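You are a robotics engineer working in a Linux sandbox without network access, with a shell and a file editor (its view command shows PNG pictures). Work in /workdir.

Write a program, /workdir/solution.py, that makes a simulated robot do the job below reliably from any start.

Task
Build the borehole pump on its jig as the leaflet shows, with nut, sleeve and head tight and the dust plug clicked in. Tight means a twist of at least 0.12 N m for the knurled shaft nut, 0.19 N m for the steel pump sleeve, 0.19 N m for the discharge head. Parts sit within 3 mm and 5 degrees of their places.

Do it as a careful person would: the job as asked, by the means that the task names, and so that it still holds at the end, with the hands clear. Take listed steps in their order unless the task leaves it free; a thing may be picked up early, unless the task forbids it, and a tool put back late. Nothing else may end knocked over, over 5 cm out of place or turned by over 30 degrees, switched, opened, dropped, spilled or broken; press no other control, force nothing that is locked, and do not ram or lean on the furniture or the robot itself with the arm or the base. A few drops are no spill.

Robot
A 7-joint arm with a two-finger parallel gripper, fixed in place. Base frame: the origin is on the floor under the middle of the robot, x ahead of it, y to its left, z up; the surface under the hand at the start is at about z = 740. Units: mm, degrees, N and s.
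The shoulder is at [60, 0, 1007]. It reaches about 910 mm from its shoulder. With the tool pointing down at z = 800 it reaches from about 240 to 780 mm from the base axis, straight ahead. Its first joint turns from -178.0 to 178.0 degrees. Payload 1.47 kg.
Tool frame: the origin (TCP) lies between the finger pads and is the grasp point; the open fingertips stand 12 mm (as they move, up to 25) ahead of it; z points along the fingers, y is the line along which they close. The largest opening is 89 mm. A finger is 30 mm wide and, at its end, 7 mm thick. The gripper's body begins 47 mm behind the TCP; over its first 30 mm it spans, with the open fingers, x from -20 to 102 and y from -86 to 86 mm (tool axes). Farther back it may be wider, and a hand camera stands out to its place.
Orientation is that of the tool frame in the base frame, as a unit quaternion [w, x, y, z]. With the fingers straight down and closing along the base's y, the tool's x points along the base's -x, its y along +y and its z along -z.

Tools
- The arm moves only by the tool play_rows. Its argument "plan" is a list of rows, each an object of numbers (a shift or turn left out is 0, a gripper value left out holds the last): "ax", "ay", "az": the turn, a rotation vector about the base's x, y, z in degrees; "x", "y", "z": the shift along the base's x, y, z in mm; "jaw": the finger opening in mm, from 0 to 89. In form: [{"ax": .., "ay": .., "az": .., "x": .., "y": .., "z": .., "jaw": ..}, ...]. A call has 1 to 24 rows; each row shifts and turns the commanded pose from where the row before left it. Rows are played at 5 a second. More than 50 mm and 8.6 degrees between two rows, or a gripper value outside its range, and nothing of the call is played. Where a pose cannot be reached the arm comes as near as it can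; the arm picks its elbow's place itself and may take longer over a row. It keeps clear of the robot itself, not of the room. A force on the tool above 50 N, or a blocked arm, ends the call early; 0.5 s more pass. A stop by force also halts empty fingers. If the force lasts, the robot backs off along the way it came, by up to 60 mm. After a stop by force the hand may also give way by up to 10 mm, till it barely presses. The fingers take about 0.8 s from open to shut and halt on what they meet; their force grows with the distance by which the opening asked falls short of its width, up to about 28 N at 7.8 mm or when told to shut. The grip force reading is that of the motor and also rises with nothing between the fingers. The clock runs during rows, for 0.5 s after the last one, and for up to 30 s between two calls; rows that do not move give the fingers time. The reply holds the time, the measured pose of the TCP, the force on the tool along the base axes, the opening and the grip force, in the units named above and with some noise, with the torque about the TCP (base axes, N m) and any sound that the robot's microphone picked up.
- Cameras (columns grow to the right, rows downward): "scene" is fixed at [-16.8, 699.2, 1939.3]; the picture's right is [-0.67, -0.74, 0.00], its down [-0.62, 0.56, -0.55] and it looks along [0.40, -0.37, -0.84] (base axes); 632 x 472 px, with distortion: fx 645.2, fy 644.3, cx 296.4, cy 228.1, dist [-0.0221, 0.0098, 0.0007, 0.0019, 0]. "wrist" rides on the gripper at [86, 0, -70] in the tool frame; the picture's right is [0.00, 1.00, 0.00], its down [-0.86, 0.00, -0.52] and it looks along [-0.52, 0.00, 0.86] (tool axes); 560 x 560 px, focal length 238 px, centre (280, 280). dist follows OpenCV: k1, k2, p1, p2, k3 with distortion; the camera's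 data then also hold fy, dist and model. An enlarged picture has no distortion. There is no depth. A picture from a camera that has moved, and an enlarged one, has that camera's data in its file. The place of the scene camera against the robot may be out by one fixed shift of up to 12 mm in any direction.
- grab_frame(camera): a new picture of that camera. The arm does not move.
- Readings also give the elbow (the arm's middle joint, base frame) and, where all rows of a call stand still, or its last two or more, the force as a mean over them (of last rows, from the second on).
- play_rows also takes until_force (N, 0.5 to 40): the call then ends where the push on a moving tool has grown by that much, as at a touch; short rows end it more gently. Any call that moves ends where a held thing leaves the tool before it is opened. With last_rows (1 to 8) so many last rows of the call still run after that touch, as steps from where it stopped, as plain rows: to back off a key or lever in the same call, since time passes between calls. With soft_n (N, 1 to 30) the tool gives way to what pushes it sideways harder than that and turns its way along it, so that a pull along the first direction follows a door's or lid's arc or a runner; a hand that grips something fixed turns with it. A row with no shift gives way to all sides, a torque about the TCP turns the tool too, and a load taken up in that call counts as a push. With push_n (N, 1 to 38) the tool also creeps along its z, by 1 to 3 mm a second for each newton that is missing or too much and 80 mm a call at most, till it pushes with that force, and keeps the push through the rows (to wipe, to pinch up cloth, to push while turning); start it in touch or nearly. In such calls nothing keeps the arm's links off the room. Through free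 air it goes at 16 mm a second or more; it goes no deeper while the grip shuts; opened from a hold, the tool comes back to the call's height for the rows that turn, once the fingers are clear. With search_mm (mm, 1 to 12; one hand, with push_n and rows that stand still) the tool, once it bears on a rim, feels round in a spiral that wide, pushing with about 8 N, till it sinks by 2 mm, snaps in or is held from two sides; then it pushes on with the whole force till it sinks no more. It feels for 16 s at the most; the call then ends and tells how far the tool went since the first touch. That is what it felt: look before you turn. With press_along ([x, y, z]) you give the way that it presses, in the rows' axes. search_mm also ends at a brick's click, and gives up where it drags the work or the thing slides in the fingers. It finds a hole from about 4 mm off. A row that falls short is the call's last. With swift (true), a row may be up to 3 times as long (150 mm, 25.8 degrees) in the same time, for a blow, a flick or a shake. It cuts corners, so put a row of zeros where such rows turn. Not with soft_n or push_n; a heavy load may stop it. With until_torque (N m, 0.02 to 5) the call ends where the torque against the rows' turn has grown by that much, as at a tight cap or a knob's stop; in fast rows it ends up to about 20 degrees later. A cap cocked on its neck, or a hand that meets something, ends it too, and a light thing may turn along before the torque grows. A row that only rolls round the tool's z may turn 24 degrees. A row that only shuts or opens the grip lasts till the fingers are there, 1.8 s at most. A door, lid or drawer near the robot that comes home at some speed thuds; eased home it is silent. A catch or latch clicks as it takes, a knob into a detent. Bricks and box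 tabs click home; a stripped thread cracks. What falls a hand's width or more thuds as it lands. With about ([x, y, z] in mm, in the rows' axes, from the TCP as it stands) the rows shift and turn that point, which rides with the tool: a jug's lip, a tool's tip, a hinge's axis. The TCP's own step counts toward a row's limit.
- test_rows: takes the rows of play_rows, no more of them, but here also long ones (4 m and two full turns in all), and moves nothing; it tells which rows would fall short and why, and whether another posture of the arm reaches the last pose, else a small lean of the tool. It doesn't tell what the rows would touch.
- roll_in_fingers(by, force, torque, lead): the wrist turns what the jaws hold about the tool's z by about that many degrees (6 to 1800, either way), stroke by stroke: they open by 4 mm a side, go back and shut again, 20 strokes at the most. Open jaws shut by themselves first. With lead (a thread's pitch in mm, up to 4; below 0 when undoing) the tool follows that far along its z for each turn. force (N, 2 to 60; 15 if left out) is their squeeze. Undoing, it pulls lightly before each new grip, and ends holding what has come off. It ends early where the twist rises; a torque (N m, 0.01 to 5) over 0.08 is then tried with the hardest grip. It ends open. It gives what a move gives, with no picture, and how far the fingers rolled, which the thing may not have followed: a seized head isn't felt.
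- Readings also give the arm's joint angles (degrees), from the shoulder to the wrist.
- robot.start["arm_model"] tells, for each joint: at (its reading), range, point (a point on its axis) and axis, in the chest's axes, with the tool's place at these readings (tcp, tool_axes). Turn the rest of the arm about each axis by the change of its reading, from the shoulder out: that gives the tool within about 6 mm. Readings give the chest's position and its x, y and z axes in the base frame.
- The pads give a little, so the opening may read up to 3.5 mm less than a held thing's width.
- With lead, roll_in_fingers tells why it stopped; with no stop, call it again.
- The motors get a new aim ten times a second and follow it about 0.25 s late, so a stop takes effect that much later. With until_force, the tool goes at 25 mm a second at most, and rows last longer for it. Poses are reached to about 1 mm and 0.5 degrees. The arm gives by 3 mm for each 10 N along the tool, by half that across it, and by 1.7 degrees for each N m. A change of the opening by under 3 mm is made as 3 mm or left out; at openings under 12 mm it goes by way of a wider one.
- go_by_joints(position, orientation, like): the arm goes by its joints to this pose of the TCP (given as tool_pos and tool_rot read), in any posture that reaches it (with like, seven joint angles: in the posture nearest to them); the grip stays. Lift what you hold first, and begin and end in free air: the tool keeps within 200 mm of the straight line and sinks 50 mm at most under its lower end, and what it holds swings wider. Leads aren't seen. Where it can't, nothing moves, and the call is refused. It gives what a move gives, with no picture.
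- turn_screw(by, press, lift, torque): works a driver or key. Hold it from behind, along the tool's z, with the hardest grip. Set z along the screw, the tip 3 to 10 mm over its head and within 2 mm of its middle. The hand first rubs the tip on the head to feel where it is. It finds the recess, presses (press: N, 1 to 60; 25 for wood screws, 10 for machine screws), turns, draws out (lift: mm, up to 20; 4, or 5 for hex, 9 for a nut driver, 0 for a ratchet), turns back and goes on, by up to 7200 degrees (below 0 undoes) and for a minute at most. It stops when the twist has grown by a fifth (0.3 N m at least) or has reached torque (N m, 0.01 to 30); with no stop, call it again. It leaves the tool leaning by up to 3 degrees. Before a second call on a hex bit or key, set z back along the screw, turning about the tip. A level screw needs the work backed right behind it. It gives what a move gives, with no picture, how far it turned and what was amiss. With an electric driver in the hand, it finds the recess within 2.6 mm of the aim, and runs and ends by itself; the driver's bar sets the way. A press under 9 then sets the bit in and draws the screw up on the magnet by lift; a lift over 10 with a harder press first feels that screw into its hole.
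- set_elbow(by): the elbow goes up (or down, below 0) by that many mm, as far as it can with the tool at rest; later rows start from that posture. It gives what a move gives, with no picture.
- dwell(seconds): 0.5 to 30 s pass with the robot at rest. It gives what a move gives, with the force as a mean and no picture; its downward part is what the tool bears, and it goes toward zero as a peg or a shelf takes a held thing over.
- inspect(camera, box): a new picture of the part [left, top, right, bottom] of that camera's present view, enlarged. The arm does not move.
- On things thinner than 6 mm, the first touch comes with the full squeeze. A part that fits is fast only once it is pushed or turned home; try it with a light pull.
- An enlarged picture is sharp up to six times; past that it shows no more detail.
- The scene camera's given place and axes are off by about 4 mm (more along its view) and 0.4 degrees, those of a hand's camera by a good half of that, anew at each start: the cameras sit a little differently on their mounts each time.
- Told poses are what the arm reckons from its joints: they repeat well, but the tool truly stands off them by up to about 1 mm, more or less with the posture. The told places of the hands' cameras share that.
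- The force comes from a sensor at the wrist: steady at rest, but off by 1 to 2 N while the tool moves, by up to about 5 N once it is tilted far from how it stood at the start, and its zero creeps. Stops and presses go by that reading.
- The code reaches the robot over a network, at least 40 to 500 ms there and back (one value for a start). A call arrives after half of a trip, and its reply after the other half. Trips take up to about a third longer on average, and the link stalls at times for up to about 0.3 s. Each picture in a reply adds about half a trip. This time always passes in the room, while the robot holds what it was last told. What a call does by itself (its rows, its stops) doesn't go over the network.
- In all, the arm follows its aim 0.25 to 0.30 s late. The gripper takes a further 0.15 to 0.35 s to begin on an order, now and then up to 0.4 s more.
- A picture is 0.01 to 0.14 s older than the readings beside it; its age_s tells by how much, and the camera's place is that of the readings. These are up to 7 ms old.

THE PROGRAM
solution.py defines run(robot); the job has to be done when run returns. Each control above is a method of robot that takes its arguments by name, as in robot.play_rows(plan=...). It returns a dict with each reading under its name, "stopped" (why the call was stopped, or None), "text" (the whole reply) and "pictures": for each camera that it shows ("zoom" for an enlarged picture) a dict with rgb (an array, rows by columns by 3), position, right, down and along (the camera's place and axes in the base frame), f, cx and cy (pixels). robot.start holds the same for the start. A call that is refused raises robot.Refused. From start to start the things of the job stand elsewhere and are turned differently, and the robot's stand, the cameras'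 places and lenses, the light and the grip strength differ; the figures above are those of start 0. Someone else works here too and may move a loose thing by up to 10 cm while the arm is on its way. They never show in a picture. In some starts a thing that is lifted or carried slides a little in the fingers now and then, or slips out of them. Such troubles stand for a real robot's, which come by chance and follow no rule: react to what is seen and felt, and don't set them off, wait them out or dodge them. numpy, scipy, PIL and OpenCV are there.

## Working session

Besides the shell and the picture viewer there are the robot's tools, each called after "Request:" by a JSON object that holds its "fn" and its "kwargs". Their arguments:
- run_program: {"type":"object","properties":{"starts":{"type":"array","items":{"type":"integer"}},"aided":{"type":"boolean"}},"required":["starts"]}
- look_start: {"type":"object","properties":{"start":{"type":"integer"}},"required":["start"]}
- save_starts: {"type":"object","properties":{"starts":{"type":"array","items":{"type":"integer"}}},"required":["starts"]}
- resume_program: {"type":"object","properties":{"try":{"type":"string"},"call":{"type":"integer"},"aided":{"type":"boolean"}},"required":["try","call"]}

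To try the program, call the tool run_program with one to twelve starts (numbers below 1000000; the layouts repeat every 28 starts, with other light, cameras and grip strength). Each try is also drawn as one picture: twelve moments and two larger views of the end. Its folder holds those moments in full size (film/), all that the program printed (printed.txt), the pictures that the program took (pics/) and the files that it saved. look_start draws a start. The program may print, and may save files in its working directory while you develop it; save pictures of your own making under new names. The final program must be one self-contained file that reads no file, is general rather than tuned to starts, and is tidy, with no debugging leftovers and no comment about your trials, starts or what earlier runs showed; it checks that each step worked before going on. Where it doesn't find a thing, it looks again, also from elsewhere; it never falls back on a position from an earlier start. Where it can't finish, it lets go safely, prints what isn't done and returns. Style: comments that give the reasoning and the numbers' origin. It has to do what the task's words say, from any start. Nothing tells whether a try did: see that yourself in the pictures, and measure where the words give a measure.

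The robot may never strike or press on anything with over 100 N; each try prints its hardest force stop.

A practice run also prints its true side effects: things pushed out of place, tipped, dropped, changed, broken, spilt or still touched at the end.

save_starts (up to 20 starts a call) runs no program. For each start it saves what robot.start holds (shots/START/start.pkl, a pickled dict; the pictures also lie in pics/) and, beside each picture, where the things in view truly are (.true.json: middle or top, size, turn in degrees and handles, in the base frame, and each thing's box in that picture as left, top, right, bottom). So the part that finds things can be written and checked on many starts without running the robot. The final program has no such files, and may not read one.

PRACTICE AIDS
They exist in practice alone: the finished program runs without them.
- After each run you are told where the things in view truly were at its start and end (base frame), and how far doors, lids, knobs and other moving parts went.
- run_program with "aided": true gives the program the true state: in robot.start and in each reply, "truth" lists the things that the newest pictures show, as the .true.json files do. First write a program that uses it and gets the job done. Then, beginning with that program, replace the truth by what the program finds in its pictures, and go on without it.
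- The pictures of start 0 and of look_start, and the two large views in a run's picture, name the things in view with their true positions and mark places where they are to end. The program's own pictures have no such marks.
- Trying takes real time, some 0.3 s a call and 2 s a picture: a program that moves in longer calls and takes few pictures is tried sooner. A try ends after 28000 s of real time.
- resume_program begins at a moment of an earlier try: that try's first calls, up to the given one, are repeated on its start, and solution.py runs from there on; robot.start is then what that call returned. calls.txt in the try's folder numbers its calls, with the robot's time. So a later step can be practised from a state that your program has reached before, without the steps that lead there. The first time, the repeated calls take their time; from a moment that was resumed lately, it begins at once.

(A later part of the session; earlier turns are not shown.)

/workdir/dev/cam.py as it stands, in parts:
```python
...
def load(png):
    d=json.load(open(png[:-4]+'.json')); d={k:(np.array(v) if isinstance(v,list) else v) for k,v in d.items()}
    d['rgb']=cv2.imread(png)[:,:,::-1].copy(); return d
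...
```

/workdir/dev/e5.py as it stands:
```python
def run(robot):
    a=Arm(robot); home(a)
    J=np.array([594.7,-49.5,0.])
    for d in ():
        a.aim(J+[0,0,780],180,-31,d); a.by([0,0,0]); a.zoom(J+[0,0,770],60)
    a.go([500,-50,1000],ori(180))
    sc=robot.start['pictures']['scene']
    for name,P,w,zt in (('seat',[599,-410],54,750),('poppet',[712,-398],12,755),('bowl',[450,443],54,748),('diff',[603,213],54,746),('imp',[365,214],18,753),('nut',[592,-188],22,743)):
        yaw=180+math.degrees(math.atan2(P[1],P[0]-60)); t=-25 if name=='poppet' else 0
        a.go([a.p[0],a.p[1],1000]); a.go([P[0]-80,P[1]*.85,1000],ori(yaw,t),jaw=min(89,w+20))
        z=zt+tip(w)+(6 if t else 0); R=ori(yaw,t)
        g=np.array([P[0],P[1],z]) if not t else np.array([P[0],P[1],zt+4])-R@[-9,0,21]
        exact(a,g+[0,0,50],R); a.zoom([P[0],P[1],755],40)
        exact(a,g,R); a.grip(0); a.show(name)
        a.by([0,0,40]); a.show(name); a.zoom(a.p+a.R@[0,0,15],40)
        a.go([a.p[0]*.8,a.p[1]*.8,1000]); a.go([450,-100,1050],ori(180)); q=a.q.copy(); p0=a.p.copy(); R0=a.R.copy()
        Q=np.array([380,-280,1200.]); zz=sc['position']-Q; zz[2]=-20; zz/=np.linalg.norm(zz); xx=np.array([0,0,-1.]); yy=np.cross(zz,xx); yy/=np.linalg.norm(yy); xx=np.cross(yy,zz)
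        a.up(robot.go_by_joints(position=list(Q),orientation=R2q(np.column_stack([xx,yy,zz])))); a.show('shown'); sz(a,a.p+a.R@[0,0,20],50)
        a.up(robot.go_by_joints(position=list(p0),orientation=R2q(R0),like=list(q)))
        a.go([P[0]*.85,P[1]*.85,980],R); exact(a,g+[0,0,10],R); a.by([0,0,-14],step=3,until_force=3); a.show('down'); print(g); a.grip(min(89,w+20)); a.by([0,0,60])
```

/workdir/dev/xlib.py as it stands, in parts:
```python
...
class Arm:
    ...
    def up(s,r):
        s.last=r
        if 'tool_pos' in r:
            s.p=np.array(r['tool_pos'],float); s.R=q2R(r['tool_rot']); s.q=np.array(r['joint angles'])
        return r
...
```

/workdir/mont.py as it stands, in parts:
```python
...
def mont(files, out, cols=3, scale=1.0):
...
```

View /tmp/a.png

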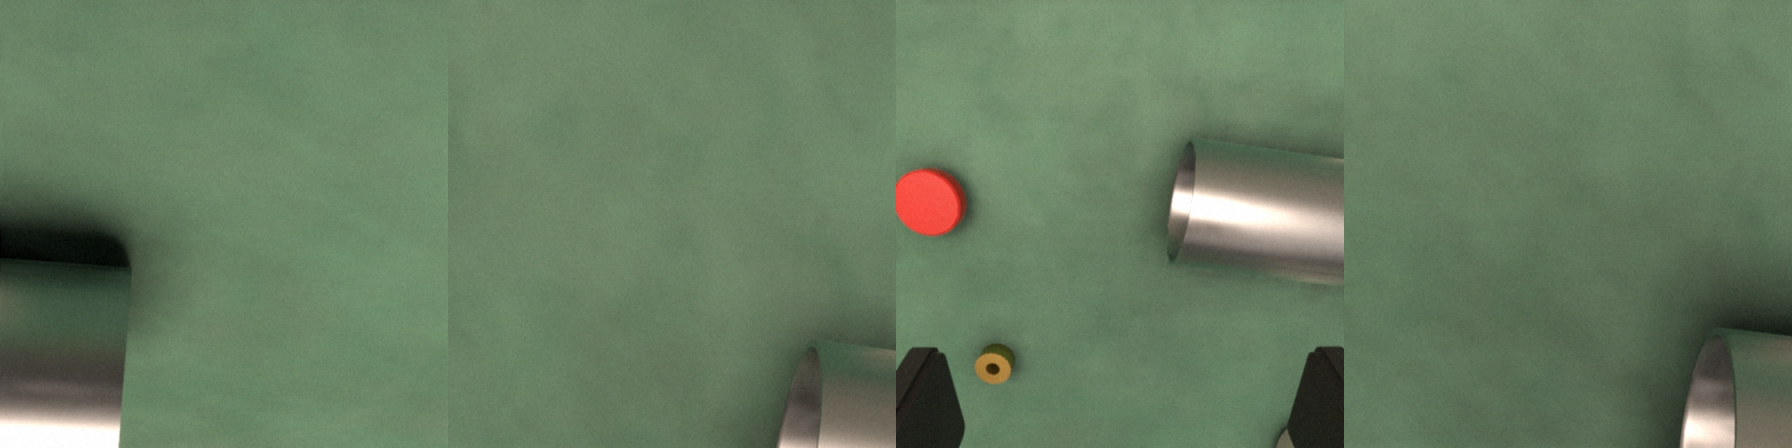

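```bash
cd /workdir/dev; cat > m1_base.py <<'E'
import math
from dataclasses import dataclass, field
from functools import lru_cache

import cv2
import numpy as np
from scipy.optimize import least_squares
from scipy.spatial.transform import Rotation

TABLE = 740.0
UP = np.array([0.0, 0.0, 1.0])


# --------------------------------------------------------------------------------------
# Small geometry
# --------------------------------------------------------------------------------------

def vec(*values):
    return np.array(values, float)


def unit(v):
    return v / np.linalg.norm(v, axis=-1, keepdims=True)


def turn(rotvec):
    """Rotation matrix of a rotation vector in degrees."""
    return Rotation.from_rotvec(np.asarray(rotvec, float), degrees=True).as_matrix()


def rotvec(matrix):
    return Rotation.from_matrix(matrix).as_rotvec(degrees=True)


def turn_onto(a, b):
    """The shortest rotation that takes the direction a to the direction b."""
    cross = np.cross(a, b)
    size = np.linalg.norm(cross)
    return turn(cross / max(size, 1e-12) * math.degrees(math.atan2(size, np.dot(a, b))))


def wrap(angle, period=360.0):
    return (angle + period / 2) % period - period / 2


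def level(heading):
    """Horizontal unit vector of a compass angle about the base's z."""
    return vec(math.cos(math.radians(heading)), math.sin(math.radians(heading)), 0)


def heading_of(v):
    return math.degrees(math.atan2(v[1], v[0]))


def lean_of(axis):
    """Angle of an axis against the vertical."""
    return math.degrees(math.atan2(math.hypot(axis[0], axis[1]), axis[2]))


def hand_axes(heading, tilt):
    """Tool axes with the camera's side facing `heading` and the fingers swung from straight
    down towards that heading by `tilt`. The jaws always close horizontally."""
    return turn([0, 0, heading]) @ turn([0, -tilt, 0]) @ np.diag([1.0, -1.0, -1.0])


@dataclass
class Pose:
    """A frame: origin p and axes R (as columns) in its parent frame."""
    p: np.ndarray
    R: np.ndarray = field(default_factory=lambda: np.eye(3))

    def __mul__(self, other):
        return Pose(self.p + self.R @ other.p, self.R @ other.R)

    def inverse(self):
        return Pose(-self.R.T @ self.p, self.R.T)

    def apply(self, points):
        return np.asarray(points) @ self.R.T + self.p

    def shifted(self, by):
        return Pose(self.p + by, self.R)

    @property
    def axis(self):
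        return self.R[:, 2]


# --------------------------------------------------------------------------------------
# The parts. Outlines are (radius, height) round the axis, measured in close-up pictures.
# --------------------------------------------------------------------------------------

SPIGOT = [(23.8, 0), (24.8, 1), (24.8, 3.5), (27.2, 3.5)]     # nests in the rim below
OUTLINE = {
    "screen": [(28.1, 0), (30.1, 0), (30.1, 18), (28.1, 18)],
    "bowl": [(10.4, 0), *SPIGOT, (27.2, 18.5), (25.2, 18.5), (25.2, 4), (10.4, 4)],
    "impeller": [(0, 0), (22, 0), (22, 7.7), (13, 7.7), (13, 2), (9.4, 2), (9.4, 24.2),
                 (8.6, 25), (0, 25)],
    "diffuser": [(10.4, 0), *SPIGOT, (27.2, 13.5), (25.2, 13.5), (25.2, 3.5), (10.4, 3.5)],
    "nut": [(4.3, 0), (10.9, 0), (10.9, 12), (4.3, 12)],
    "seat": [(13, 0), *SPIGOT, (27.2, 20.5), (25.7, 22.3), (16, 22.3), (16, 29), (10, 29),
             (9, 28), (9, 21), (13, 21)],
    "poppet": [(0, 0), (7.3, 0), (8.5, 1.2), (8.5, 7.7), (14, 7.7), (14, 11), (6, 11),
               (6, 23), (5, 24), (0, 24)],
    "sleeve": [(28, 0), (30, 0), (30, 150), (28, 150)],
    "head": [(21, 0), (26, 0), (27.3, 1), (27.3, 3.5), (30, 3.5), (30, 19), (27.5, 22),
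             (22, 22), (22, 38), (15, 38), (15, 22), (21, 22)],
    "plug": [(10, 0), (13, 0), (14.5, 1.5), (14.5, 6), (17, 6), (17, 16), (16, 17), (0, 17),
             (0, 6), (10, 6)],
    # The jig's brass body with its shaft, from the table up.
    "jig": [(0, 8), (30.5, 8), (30.5, 12), (22, 12), (22, 31), (27.3, 31), (27.3, 42),
            (25.2, 42), (25.2, 38.5), (6.5, 38.5), (6.5, 142.5), (4, 145), (4, 157),
            (3, 158.5), (0, 158.5)],
}
# Corners of an outline that are not round on the real part, and so give no circle to fit.
NOT_ROUND = {"head": [(22, 22), (22, 38)], "impeller": [(13, 2), (9.4, 2)],
             "jig": [(22, 12), (22, 31), (6.5, 38.5), (6.5, 142.5), (4, 145), (4, 157)]}
# Polygon edges: (corners, corner radius, height).
POLYGONS = {"impeller": [(6, 7.25, 25)], "head": [(8, 23.8, 38), (8, 23.8, 22)],
            "jig": [(6, 6.93, 38.5)]}
RADIUS = {kind: max(r for r, _ in outline) for kind, outline in OUTLINE.items()}
HEIGHT = {kind: max(z for _, z in outline) for kind, outline in OUTLINE.items()}


def finger_tip(opening):
    """How far the fingertips stand ahead of the TCP. They swing on 55 mm links, which gives
    the stated 12 mm when open and 25 mm at most."""
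    return math.sqrt(55 ** 2 - (opening / 2 - 9) ** 2) - 30.0


E
cat > m2_vision.py <<'E'
# --------------------------------------------------------------------------------------
# Pictures
# --------------------------------------------------------------------------------------

CAMERA_TILT = 31.2      # the wrist camera looks across the tool's z by this angle
CAMERA = Pose(vec(86, 0, -70), turn([0, -CAMERA_TILT, 0]) @ turn([0, 0, 90]))
WRIST_F, WRIST_SIZE, MAX_ZOOM = 238.4, 560, 6


def mount_pose(error):
    """The camera's true frame in its told one, from three shifts and three turns."""
    return Pose(np.asarray(error[:3], float), turn(error[3:6]))


class View:
    """A wrist picture with the camera's corrected pose and the hand's pose and opening."""

    def __init__(self, picture, mount, opening):
        u, _, vt = np.linalg.svd(np.column_stack([picture[k] for k in ("right", "down", "along")]))
        self.told = Pose(np.array(picture["position"], float), u @ vt)
        self.camera = self.told * mount
        self.tool = self.told * CAMERA.inverse()
        self.opening = opening
        self.f = picture["f"]
        self.centre = vec(picture["cx"], picture["cy"]) - 0.5
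        self.rgb = picture["rgb"]
        # The square root evens out the edge contrast of dark and bright parts.
        self.soft = cv2.GaussianBlur(np.sqrt(self.rgb.astype(np.float32) / 255), (0, 0), 1.0)

    def project(self, points):
        local = (np.asarray(points) - self.camera.p) @ self.camera.R
        return self.centre + self.f * local[..., :2] / np.maximum(local[..., 2:], 1e-3)

    def sample(self, image, pixels):
        grid = np.asarray(pixels, np.float32)
        return cv2.remap(image, grid[..., 0], grid[..., 1], cv2.INTER_LINEAR,
                         borderMode=cv2.BORDER_REPLICATE)

    def shows(self, points, margin=2.0):
        """Which points lie in the picture and are not hidden by the hand."""
        pixels = self.project(points)
        seen = np.all((pixels > margin) & (pixels < self.rgb.shape[0] - 1 - margin), axis=-1)
        to_tool = self.tool.inverse()
        eye = to_tool.apply(self.camera.p)
        rays = to_tool.apply(points) - eye
        rays = np.where(np.abs(rays) < 1e-9, 1e-9, rays)
        for low, high in hand_boxes(self.opening)[:7]:
            a, b = (low - eye) / rays, (high - eye) / rays
            enter, leave = np.minimum(a, b).max(-1), np.maximum(a, b).min(-1)
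            seen &= ~((enter < leave) & (enter < 1) & (leave > 0))
        return seen


def hand_boxes(opening):
    """The hand as boxes (low corner, high corner) in the tool frame, from its side view.
    The first seven can come into the wrist camera's view."""
    tip, half = finger_tip(opening), opening / 2
    boxes = []
    for inner, outer, width, back, front in ((0, 7, 16, 42, 0),         # finger plate
                                             (7, 14, 8, 42, 7),         # its mount
                                             (0, 42, 16, 100, 42)):     # links
        boxes.append(((-width, half + inner, tip - back), (width, half + outer, tip - front)))
        boxes.append(((-width, -half - outer, tip - back), (width, -half - inner, tip - front)))
    boxes += [((-22, -45, -75), (31, 45, -47)),         # palm
              ((-37, -45, -150), (37, 45, -75)),        # body
              ((-56, -18, -118), (-33, 18, -82)),       # cable connector
              ((37, -6, -120), (80, 6, -88)),           # camera stalk
              ((73, -16, -98), (106, 16, -66))]         # camera
    return [(vec(*low), vec(*high)) for low, high in boxes]


# --------------------------------------------------------------------------------------
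# Fitting a part's edges to a picture
# --------------------------------------------------------------------------------------

def polygon_edges(corners, per_side):
    """Sample points and tangents along the middle of each side of a closed polygon."""
    sides = np.roll(corners, -1, axis=0) - corners
    along = np.linspace(0.2, 0.8, per_side)
    points = corners[:, None] + sides[:, None] * along[:, None]
    return points.reshape(-1, 3), np.repeat(unit(sides), per_side, axis=0)


def ring(radius, height, count):
    angle = np.arange(count) * 2 * np.pi / count
    return np.column_stack([radius * np.cos(angle), radius * np.sin(angle), np.full(count, height)])


@lru_cache(maxsize=None)
def edge_model(kind):
    """Points and tangents on all edges of a part, in its own frame, some 2 mm apart."""
    pieces = []
    for radius, height in OUTLINE[kind]:
        if radius > 0 and (radius, height) not in NOT_ROUND.get(kind, ()):
            points = ring(radius, height, int(24 + 2 * radius))
            pieces.append((points, unit(np.cross(UP, points))))
    for corners, radius, height in POLYGONS.get(kind, ()):
        pieces.append(polygon_edges(ring(radius, height, corners), 8))
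    if kind == "jig":
        for x, y in BOLTS:
            pieces.append(polygon_edges(ring(BOLT_RADIUS, BOLT_TOP, 6) + (x, y, 0), 4))
    return tuple(np.concatenate(column) for column in zip(*pieces))


BOLTS = [(x, y) for x in (-41, 41) for y in (-51, 51)]
BOLT_RADIUS, BOLT_TOP = 4.6, 11.0
CELL = 0.1      # mm, raster of the cross-sections


@lru_cache(maxsize=None)
def cross_section(kind):
    """The outline as a raster, shrunk a little so that its own edges count as outside."""
    mask = np.zeros((int(HEIGHT[kind] / CELL) + 3, int(RADIUS[kind] / CELL) + 3), np.uint8)
    cv2.fillPoly(mask, [np.round(np.array(OUTLINE[kind]) / CELL).astype(np.int32) + (0, 1)], 1)
    return cv2.erode(mask, np.ones((5, 5), np.uint8)) > 0


def hidden_by(kind, pose, points, eye):
    """Which points a part at this pose hides from the eye."""
    local, local_eye = pose.inverse().apply(points), pose.inverse().apply(eye)
    steps = np.r_[np.arange(0.5, 6, 0.5), np.arange(6, 170, 1.5)]
    path = local[:, None] + unit(local_eye - local)[:, None] * steps[:, None]
    mask = cross_section(kind)
    row = np.clip(np.round(path[..., 2] / CELL) + 1, 0, mask.shape[0] - 1).astype(int)
    column = np.clip(np.hypot(path[..., 0], path[..., 1]) / CELL, 0, mask.shape[1] - 1).astype(int)
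    return mask[row, column].any(axis=1)


def visible_edges(view, kind, pose, others=()):
    """The edges of a part that the view shows, in the part's frame; `others` may hide some."""
    points, tangents = edge_model(kind)
    if kind == "sleeve":
        # A plain tube has few edges, so the two lines that bound it are added.
        eye = pose.inverse().apply(view.camera.p)
        spread = math.degrees(math.acos(min(1.0, RADIUS[kind] / math.hypot(eye[0], eye[1]))))
        for side in (-spread, spread):
            line = level(heading_of(eye) + side) * RADIUS[kind] \
                + np.outer(np.linspace(4, HEIGHT[kind] - 4, 50), UP)
            points, tangents = np.r_[points, line], np.r_[tangents, np.tile(UP, (50, 1))]
    world = pose.apply(points)
    seen = view.shows(world)
    for other_kind, other_pose in ((kind, pose), *others):
        seen[seen] = ~hidden_by(other_kind, other_pose, world[seen], view.camera.p)
    return points[seen], tangents[seen]


def edge_normals(view, points, tangents):
    pixels = view.project(points)
    along = unit(view.project(points + 0.01 * tangents) - pixels + 1e-12)
    return pixels, np.column_stack([along[:, 1], -along[:, 0]])


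def edge_strength(view, pixels, normals, reach):
    """Edge strength (0 to 1) at each half pixel along the normals, out to `reach` pixels."""
    offsets = np.arange(-2 * int(reach) - 2, 2 * int(reach) + 3) / 2
    grid = pixels[:, None] + normals[:, None] * offsets[:, None]
    sideways = 1.5 * normals[:, None, ::-1] * (1, -1)       # averaging along the edge cuts grain
    colour = sum(view.sample(view.soft, grid + k * sideways) for k in (-1, 0, 1)) / 3
    step = np.linalg.norm(colour[:, 4:] - colour[:, :-4], axis=2)
    # 0.04 is a faint but real edge, some four times the grain.
    return offsets[2:-2], step / (step + 0.04)


def nudged(pose, change, pivot):
    """The pose shifted by change[:3] and turned by change[3:] about a point on its own axis."""
    centre = pose.p + pose.axis * pivot
    rotation = turn(change[3:6])
    return Pose(centre + change[:3] + rotation @ (pose.p - centre), rotation @ pose.R)


def edge_motion(view, pose, points, normals, freedoms, pivot):
    """Pixels by which each edge point moves along its normal for a unit of each freedom."""
    start = view.project(pose.apply(points))
    return np.column_stack([
        np.sum((view.project(nudged(pose, 0.01 * freedom, pivot).apply(points)) - start) * normals, 1)
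        for freedom in freedoms]) / 0.01


def nearest_edges(offsets, strength, expected, window):
    """Mean-shift step: where the edge near each expected offset lies, and how clear it is."""
    clear = np.maximum(strength - 0.25, 0) ** 3
    weight = clear * np.exp(-0.5 * ((offsets - expected[:, None]) / window) ** 2) + 1e-9
    found = (weight * offsets).sum(1) / weight.sum(1)
    return found, np.minimum(weight.max(1) / 0.03, 1.0)


def edge_score(view, pose, points, tangents):
    """Mean edge strength on the model's edges, less that a few pixels beside them."""
    pixels, normals = edge_normals(view, pose.apply(points), tangents @ pose.R.T)
    offsets, strength = edge_strength(view, pixels, normals, 6)
    return float(strength[:, np.abs(offsets) <= 0.5].max(1).mean()
                 - 0.5 * strength[:, np.abs(offsets) >= 4].mean())


def slide_to_edges(view, pose, points, tangents, span):
    """Exhaustive search, `span` mm each way across the line of sight, for the best overlay."""
    sight = unit(pose.p - view.camera.p)
    across = np.linalg.svd(sight[None])[2][1:] if abs(pose.axis @ sight) < 0.3 else pose.R[:, :2].T
    freedoms = np.c_[across, np.zeros((2, 3))]
    pixels, normals = edge_normals(view, pose.apply(points), tangents @ pose.R.T)
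    motion = edge_motion(view, pose, points, normals, freedoms, 0)
    scale = np.abs(motion).max()
    offsets, strength = edge_strength(view, pixels, normals, 1.5 * span * scale + 2)
    axis = np.linspace(-span, span, min(61, 2 * int(span * scale / 1.5) + 3))
    grid = np.stack(np.meshgrid(axis, axis), -1).reshape(-1, 2)
    index = np.clip(np.round((grid @ motion.T - offsets[0]) * 2).astype(int), 0, len(offsets) - 1)
    score = strength[np.arange(len(points)), index].mean(1)
    return pose.shifted(grid[score.argmax()] @ across), score.max()


def refine(view, pose, points, tangents, freedoms, pivot):
    """Weighted least squares onto the nearest edges, with a shrinking window.

    Each row of `freedoms` is a shift and turn in the base frame, scaled to the size that is
    plausible, so that a freedom which the picture does not pin down stays near zero."""
    total = np.zeros(len(freedoms))
    for window in (2.5, 1.8, 1.3):
        pixels, normals = edge_normals(view, pose.apply(points), tangents @ pose.R.T)
        motion = edge_motion(view, pose, points, normals, freedoms, pivot)
        offsets, strength = edge_strength(view, pixels, normals, 10)
        step = np.zeros(len(freedoms))
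        for _ in range(12):
            found, weight = nearest_edges(offsets, strength, motion @ step, window)
            weighted = motion.T * weight / 10      # neighbouring samples err alike
            step = np.linalg.solve(weighted @ motion + np.eye(len(step)), weighted @ found - total)
        total += step
        pose = nudged(pose, step @ freedoms, pivot)
    return pose


def best_spin(view, kind, pose):
    """The pose turned about its own axis so that the part's polygon lies on its edges."""
    corners, radius, height = POLYGONS[kind][0]
    points, tangents = polygon_edges(ring(radius, height, corners), 8)
    trials = [Pose(pose.p, pose.R @ turn([0, 0, spin]))
              for spin in np.arange(-180 / corners, 180 / corners, 1.5)]
    return max(trials, key=lambda trial: edge_score(view, trial, points, tangents))


def freedoms_of(shifts=(), turns=()):
    return np.array([np.r_[v, 0, 0, 0] for v in shifts] + [np.r_[0, 0, 0, v] for v in turns])


def fit_part(view, kind, guesses, freedoms, span, others=()):
    """Best pose of a part near any of the guesses, with its edge score."""
    pivot = HEIGHT[kind] * 0.6
    trials = []
    for guess in guesses:
        points, tangents = visible_edges(view, kind, guess, others)
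        if len(points) >= 30:
            trials.append(slide_to_edges(view, guess, points, tangents, span))
    results = [(guesses[0], 0.0)]
    for pose, _ in sorted(trials, key=lambda trial: -trial[1])[:3]:
        allowed = freedoms
        if kind in POLYGONS and kind != "jig":
            pose = best_spin(view, kind, pose)
            allowed = np.r_[freedoms, freedoms_of(turns=[5 * pose.axis])]
        points, tangents = visible_edges(view, kind, pose, others)
        if len(points) >= 30:
            pose = refine(view, pose, points, tangents, allowed, pivot)
            results.append((pose, edge_score(view, pose, points, tangents)))
    return max(results, key=lambda result: result[1])


ON_TABLE = freedoms_of(shifts=[vec(3, 0, 0), vec(0, 3, 0)])


E
cat > tv.py <<'E'
import json,glob,sys,os
exec(open('/workdir/dev/m1_base.py').read()+open('/workdir/dev/m2_vision.py').read())
sys.path.insert(0,'/workdir'); from mont import mont
np.set_printoptions(precision=2, suppress=True, linewidth=170)
def loadpic(png):
    d=json.load(open(png[:-4]+'.json')); d['rgb']=cv2.imread(png)[:,:,::-1].copy(); return d
def pic(run,i): return loadpic(glob.glob('/workdir/runs/%03d_*/pics/%03d_*.png'%(run,i))[0])
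K2=np.array([-1.8,.53,.69,-.19,.12,.89])
def draw(v,kind,pose,others=(),im=None):
    im=(255*(v.rgb[:,:,::-1]/255.)**.7).astype(np.uint8).copy() if im is None else im
    P,T=visible_edges(v,kind,pose,others)
    for u in v.project(pose.apply(P)): cv2.circle(im,(int(u[0]*16),int(u[1]*16)),20,(255,0,255),-1,cv2.LINE_AA,4)
    return im
E
cat > t1.py <<'E'
from tv import *
D=(('screen',[(3,11),(3,13)],(436,-210)),('seat',[(3,18),(3,20)],(599,-410)),('poppet',[(3,27),(3,25)],(712,-398)),('nut',[(3,33),(3,35)],(592,-188)),('bowl',[(3,40),(3,42)],(450,443)),('impeller',[(3,47),(3,50)],(365,214)),
     ('head',[(4,24),(4,19),(7,17)],(487,-325)),('plug',[(4,34),(4,29),(7,45)],(680,-134)),('diffuser',[(4,44),(4,39)],(603,213)),('jig',[(6,8),(6,27),(6,83),(6,102),(6,28),(6,74)],(594.7,-49.5)))
ims=[]
for kind,vs,ax in D:
    fits=[]
    for r,i in vs:
        v=View(pic(r,i),mount_pose(K2),89 if r!=7 else 70)
        pose,s=fit_part(v,kind,[Pose(vec(*ax,TABLE))],ON_TABLE,5); print(kind,pose.p,round(heading_of(pose.R[:,0]),1),round(s,2))
        fits.append((v,pose))
    ims+=[draw(v,kind,p) for v,p in fits[:1]]
    if kind in('jig',): ims+=[draw(v,kind,p) for v,p in fits[2:3]+fits[4:5]]
mont(ims,'/tmp/a.png',4,.85)
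E
python3 t1.py
```

```text
screen [ 435.13 -209.4   740.  ] 0.0 0.27
screen [ 434.06 -209.57  740.  ] 0.0 0.36
seat [ 599.49 -409.62  740.  ] 0.0 0.47
seat [ 598.55 -409.31  740.  ] 0.0 0.54
poppet [ 711.17 -396.74  740.  ] 0.0 0.53
poppet [ 712.36 -396.23  740.  ] 0.0 0.51
nut [ 591.3  -187.49  740.  ] 0.0 0.68
nut [ 591.   -187.86  740.  ] 0.0 0.64
bowl [449.17 443.48 740.  ] 0.0 0.31
bowl [449.61 442.27 740.  ] 0.0 0.44
impeller [363.76 213.12 740.  ] -25.9 0.53
impeller [363.29 212.13 740.  ] -25.8 0.56
head [ 486.73 -325.99  740.  ] -6.3 0.35
head [ 486.38 -324.78  740.  ] -11.5 0.3
head [ 487.5  -325.15  740.  ] -23.3 0.25
plug [ 680.13 -134.27  740.  ] 0.0 0.43
plug [ 680.25 -132.03  740.  ] 0.0 0.57
plug [ 680.96 -131.92  740.  ] 0.0 0.48
diffuser [603.06 214.79 740.  ] 0.0 0.37
diffuser [602.22 214.05 740.  ] 0.0 0.43
jig [595.08 -49.43 740.  ] 0.0 0.48
jig [594.7  -49.46 740.  ] 0.0 0.48
jig [595.63 -47.61 740.  ] 0.0 0.37
jig [595.24 -49.42 740.  ] 0.0 0.48
jig [594.77 -49.16 740.  ] 0.0 0.45
jig [595.3  -48.96 740.  ] 0.0 0.5
```

View /tmp/a.png

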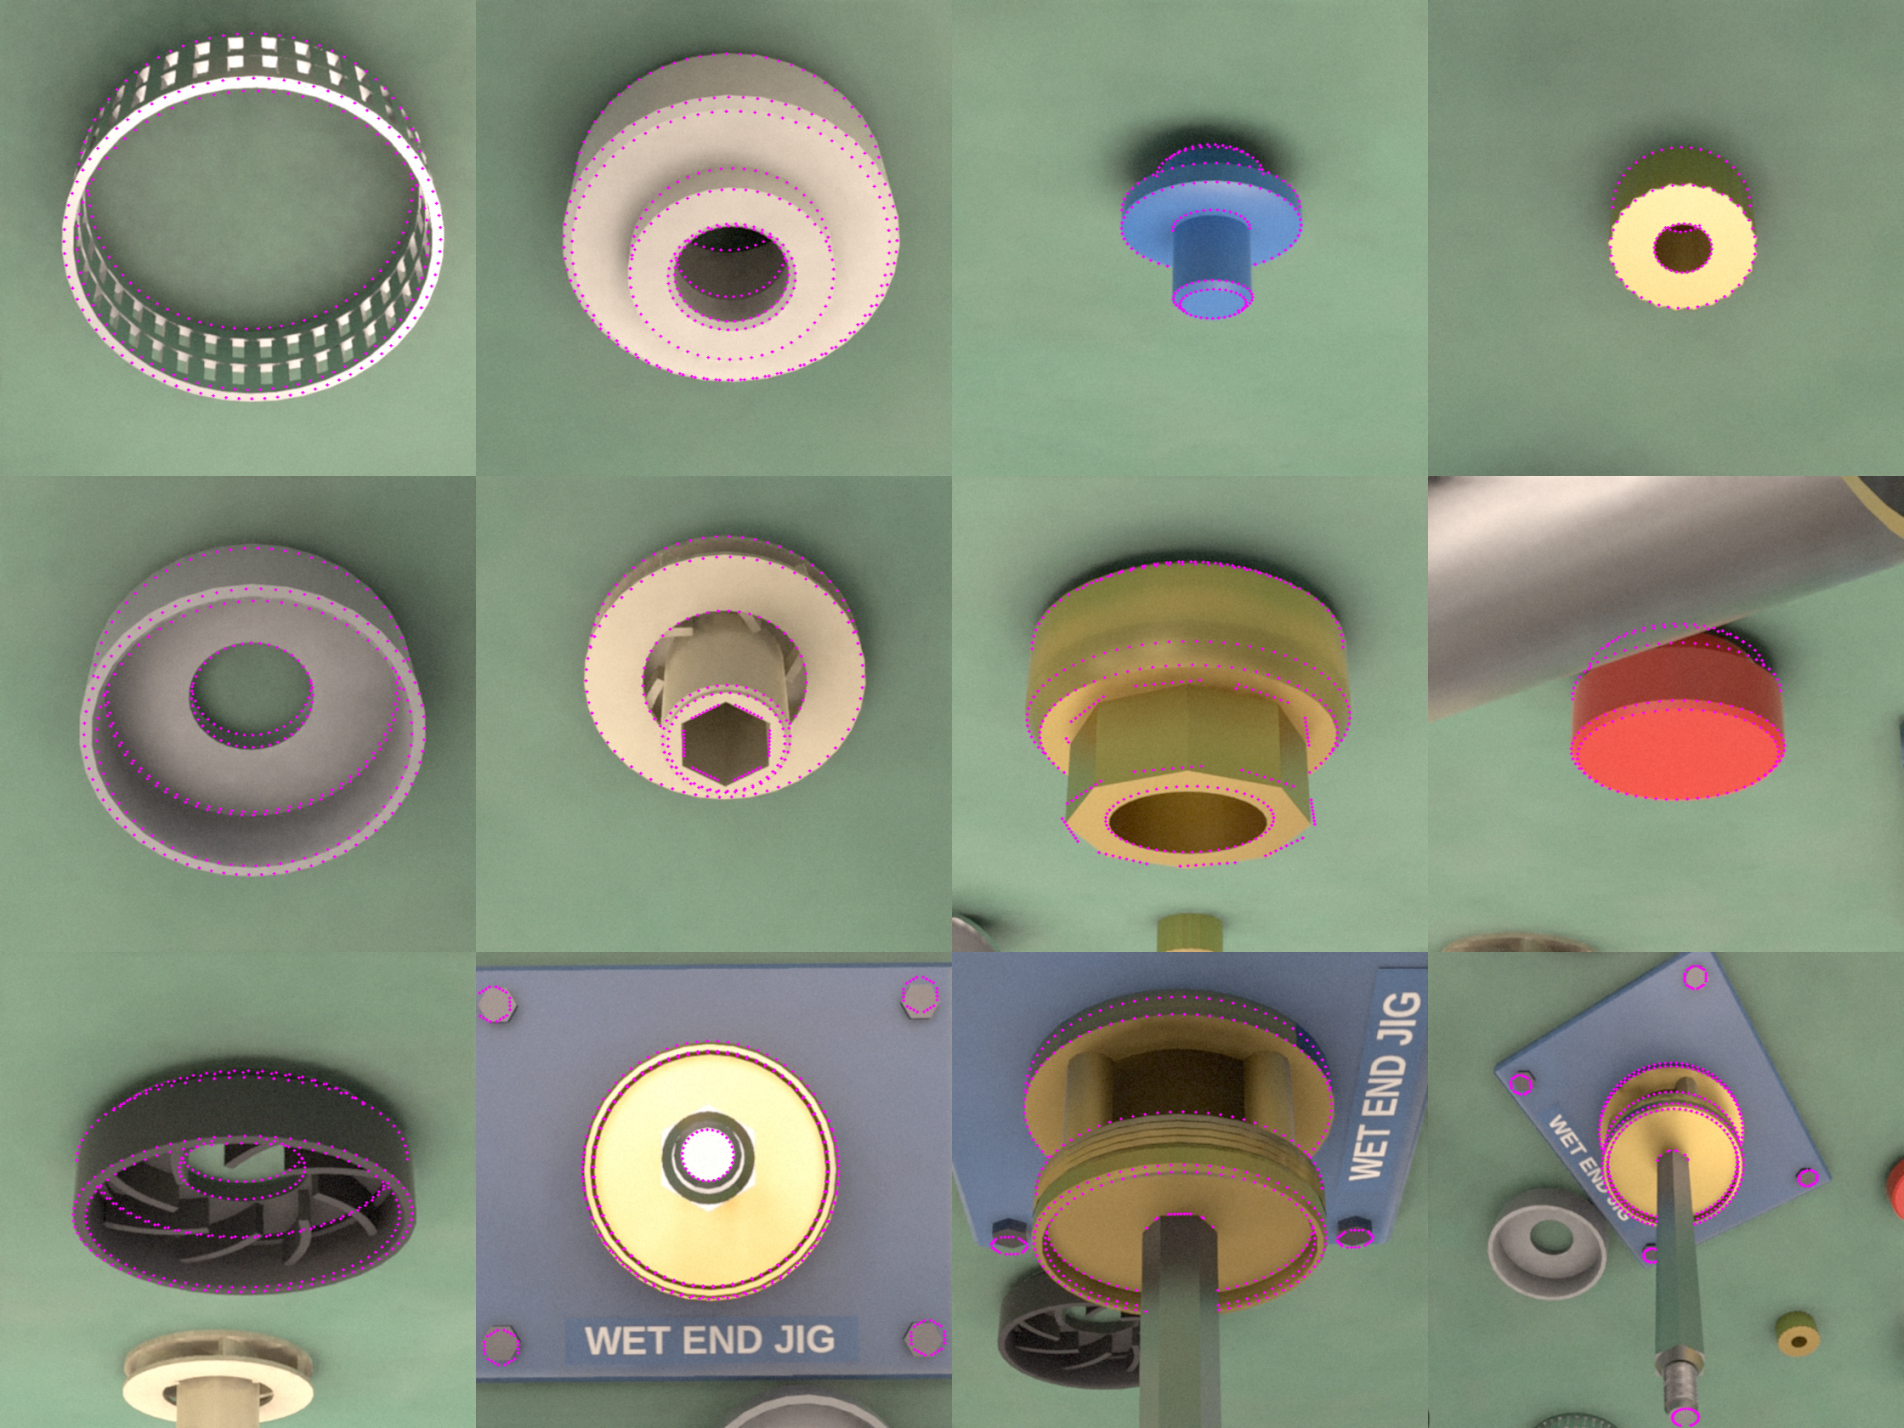

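```bash
cd /workdir/dev; cat > t2.py <<'E'
from tv import *
import sys
def circ_search(fits,kind,r,z,span=1.6,poly=None):
    g=np.arange(-span,span+.01,.05); DR,DZ=np.meshgrid(g,g); S=0;n=0
    for v,pose in fits:
        def mk(r,z):
            if poly: return polygon_edges(ring(r,z,poly),12)
            P=ring(r,z,120); return P,unit(np.cross(UP,P))
        P,T=mk(r,z); W=pose.apply(P); m=v.shows(W)&~hidden_by(kind,pose,W,v.camera.p)
        if m.sum()<5: continue
        px,nn=edge_normals(v,W[m],T[m]@pose.R.T)
        jr=((v.project(pose.apply(mk(r+1,z)[0][m]))-px)*nn).sum(1); jz=((v.project(pose.apply(mk(r,z+1)[0][m]))-px)*nn).sum(1)
        o,s=edge_strength(v,px,nn,40); I=np.clip(np.round((DR[...,None]*jr+DZ[...,None]*jz-o[0])*2).astype(int),0,len(o)-1)
        S=S+s[np.arange(m.sum()),I].sum(-1); n+=m.sum()
    if n==0: return None
    S=S/n-.02*(DR**2+DZ**2); i=np.unravel_index(S.argmax(),S.shape)
    return (round(float(r+DR[i]),2),round(float(z+DZ[i]),2),round(float(S[i]),2),int(n))
D=(('screen',[(3,11),(3,13)],(436,-210)),('seat',[(3,18),(3,20)],(599,-410)),('poppet',[(3,27),(3,25)],(712,-398)),('nut',[(3,33),(3,35)],(592,-188)),('bowl',[(3,40),(3,42)],(450,443)),('impeller',[(3,47),(3,50)],(365,214)),
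     ('head',[(4,24),(4,19),(7,17)],(487,-325)),('plug',[(4,34),(4,29),(7,45)],(680,-134)),('diffuser',[(4,44),(4,39)],(603,213)))
for kind,vs,ax in D:
    if len(sys.argv)>1 and kind not in sys.argv: continue
    fits=[]
    for r,i in vs:
        v=View(pic(r,i),mount_pose(K2),89 if r!=7 else 70)
        pose,s=fit_part(v,kind,[Pose(vec(*ax,TABLE))],np.r_[ON_TABLE,freedoms_of(shifts=[UP])],5); fits.append((v,pose))
    print(kind,[p.p for v,p in fits])
    print('  ',[(c,circ_search(fits,kind,*c)) for c in OUTLINE[kind] if c[0]>0 and circ_search(fits,kind,*c)])
    for n,r,z in POLYGONS.get(kind,()): print('   poly',r,z,circ_search(fits,kind,r,z,poly=n))
if len(sys.argv)==1 or 'jig' in sys.argv:
    kind='jig'; fits=[(View(pic(r,i),mount_pose(K2),89),Pose(vec(594.9,-49.3,TABLE))) for r,i in [(6,8),(6,18),(6,27),(6,37),(6,46),(6,55),(6,65),(6,74),(6,83),(6,93),(6,102),(7,8)]]
    print([(c,circ_search(fits,kind,*c,span=2.5)) for c in OUTLINE[kind] if c[0]>0 and c[1]<50])
    fits=[(View(pic(r,i),mount_pose(K2),89),Pose(vec(594.9,-49.3,TABLE))) for r,i in [(6,11),(6,20),(6,29),(6,39),(6,48),(6,57),(6,67),(6,76),(6,104)]]
    print([(c,circ_search(fits,kind,*c,span=2.5)) for c in [(3,158),(6,142),(4.3,145)]])
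    from scipy.optimize import minimize
    vs=[View(pic(6,i),mount_pose(K2),89) for i in (10,19,28,38,47,56,66,75,84,103,8,102)]
    for x,y in BOLTS:
        best=[]
        for z in np.arange(8,13,.5):
          for dx in np.arange(-2,2.1,.25):
            for dy in np.arange(-2,2.1,.25):
                P,T=polygon_edges(ring(4.6,z,6)+(x+dx,y+dy,0),3); s=0
                for v in vs[:9:2]:
                    px,nn=edge_normals(v,P+[594.9,-49.3,740],T); s+=edge_strength(v,px,nn,0)[1].mean()
                best.append((s,x+dx,y+dy,z))
        print(np.array(max(best)))
E
python3 t2.py
```

```text
screen [array([ 434.  , -208.71,  742.36]), array([ 434.67, -210.06,  739.53])]
   [((28.1, 0), (28.95, 1.05, 0.48, 110)), ((30.1, 0), (28.95, -1.2, 0.4, 107)), ((30.1, 18), (30.05, 18.0, 0.73, 240)), ((28.1, 18), (28.3, 18.05, 0.71, 240))]
seat [array([ 598.8 , -409.09,  741.58]), array([ 598.38, -409.19,  740.13])]
   [((13, 0), (13.4, 0.0, 0.74, 25)), ((23.8, 0), (23.8, 0.15, 0.82, 34)), ((24.8, 1), (24.75, 1.0, 0.82, 35)), ((27.2, 3.5), (27.2, 3.9, 0.8, 110)), ((27.2, 20.5), (27.25, 20.4, 0.8, 197)), ((25.7, 22.3), (27.2, 20.7, 0.59, 215)), ((16, 22.3), (16.25, 22.0, 0.5, 119)), ((16, 29), (16.1, 29.0, 0.6, 240)), ((10, 29), (8.85, 28.2, 0.82, 240)), ((9, 28), (8.85, 28.05, 0.87, 217)), ((9, 21), (8.9, 21.95, 0.71, 86))]
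poppet [array([ 710.41, -396.3 ,  740.52]), array([ 712.33, -396.21,  740.07])]
   [((7.3, 0), (7.3, 0.05, 0.7, 42)), ((8.5, 1.2), (8.1, 0.85, 0.64, 60)), ((14, 7.7), (14.0, 7.8, 0.7, 122)), ((14, 11), (14.1, 10.95, 0.76, 222)), ((6, 11), (5.8, 11.75, 0.75, 131)), ((6, 23), (6.0, 22.85, 0.61, 211)), ((5, 24), (5.05, 24.05, 0.62, 240))]
nut [array([ 590.99, -187.39,  740.56]), array([ 590.55, -187.71,  740.27])]
   [((4.3, 0), (4.1, 0.15, 0.74, 27)), ((10.9, 0), (10.95, -0.05, 0.57, 124)), ((10.9, 12), (10.9, 12.0, 0.78, 240)), ((4.3, 12), (4.25, 12.05, 0.91, 240))]
bowl [array([448.25, 442.  , 742.48]), array([447.97, 440.79, 741.53])]
   [((10.4, 0), (10.65, -0.15, 0.53, 98)), ((23.8, 0), (23.7, -0.2, 0.76, 37)), ((24.8, 1), (24.3, 0.35, 0.74, 36)), ((24.8, 3.5), (24.8, 4.4, 0.44, 66)), ((27.2, 3.5), (27.2, 3.5, 0.7, 110)), ((27.2, 18.5), (27.25, 18.45, 0.75, 240)), ((25.2, 18.5), (25.25, 18.45, 0.72, 240)), ((25.2, 4), (24.7, 4.75, 0.49, 111)), ((10.4, 4), (10.5, 4.7, 0.81, 180))]
impeller [array([363.05, 212.59, 741.66]), array([362.03, 211.23, 740.93])]
   [((22, 0), (22.0, 0.3, 0.64, 113)), ((22, 7.7), (22.1, 7.5, 0.84, 221)), ((13, 7.7), (12.9, 7.55, 0.84, 174)), ((13, 2), (13.35, 2.3, 0.55, 48)), ((9.4, 2), (9.55, 1.25, 0.55, 76)), ((9.4, 24.2), (8.7, 25.05, 0.59, 208)), ((8.6, 25), (8.7, 25.1, 0.65, 240))]
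   poly 7.25 25 (7.25, 25.1, 0.9, 144)
head [array([ 486.3 , -326.37,  740.43]), array([ 486.42, -324.81,  740.27]), array([ 487.3 , -325.18,  739.61])]
   [((21, 0), (21.45, 0.3, 0.53, 30)), ((26, 0), (26.3, 0.1, 0.81, 26)), ((27.3, 1), (27.85, 1.3, 0.81, 31)), ((30, 3.5), (30.2, 3.4, 0.7, 106)), ((30, 19), (30.25, 18.4, 0.43, 277)), ((27.5, 22), (27.3, 22.25, 0.69, 276)), ((22, 22), (20.55, 21.9, 0.33, 112)), ((22, 38), (21.05, 38.4, 0.34, 360)), ((15, 38), (14.05, 38.55, 0.74, 360)), ((15, 22), (14.1, 22.8, 0.55, 157))]
   poly 23.8 38 (23.15, 38.35, 0.31, 288)
   poly 23.8 22 (23.1, 22.25, 0.32, 104)
plug [array([ 680.09, -134.47,  740.11]), array([ 680.36, -132.07,  741.22]), array([ 681.56, -132.03,  741.12])]
   [((13, 0), (12.45, 0.95, 0.4, 40)), ((14.5, 1.5), (13.55, 2.1, 0.46, 58)), ((17, 6), (17.0, 6.75, 0.71, 147)), ((17, 16), (17.05, 15.85, 0.77, 326)), ((16, 17), (17.05, 16.1, 0.69, 360))]
diffuser [array([603.72, 212.14, 741.72]), array([602.41, 214.13, 741.81])]
   [((10.4, 0), (10.55, -0.05, 0.57, 174)), ((23.8, 0), (25.0, -1.55, 0.55, 38)), ((24.8, 1), (25.75, 1.65, 0.65, 63)), ((24.8, 3.5), (24.8, 4.05, 0.67, 173)), ((27.2, 3.5), (27.0, 3.2, 0.53, 57)), ((27.2, 13.5), (27.2, 13.5, 0.6, 240)), ((25.2, 13.5), (25.25, 13.55, 0.75, 240)), ((25.2, 3.5), (24.8, 3.95, 0.67, 172)), ((10.4, 3.5), (10.55, 3.45, 0.59, 227))]
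[((30.5, 8), (30.4, 7.4, 0.7, 517)), ((30.5, 12), (30.45, 13.1, 0.77, 778)), ((22, 12), (21.35, 13.3, 0.49, 324)), ((22, 31), None), ((27.3, 31), (27.35, 32.1, 0.64, 519)), ((27.3, 42), (26.65, 43.15, 0.73, 1323)), ((25.2, 42), (25.4, 43.1, 0.75, 1316)), ((25.2, 38.5), (24.95, 39.25, 0.81, 886)), ((6.5, 38.5), (6.45, 39.55, 0.62, 640))]
[((3, 158), (3.15, 157.8, 0.39, 837)), ((6, 142), (3.75, 144.25, 0.57, 42)), ((4.3, 145), (3.95, 144.85, 0.52, 677))]
[  2.78 -41.25 -50.25  10.  ]
[  2.83 -40.    51.25  10.5 ]
[  2.95  40.   -51.25  10.  ]
[ 3.18 41.25 50.25 10.  ]
```

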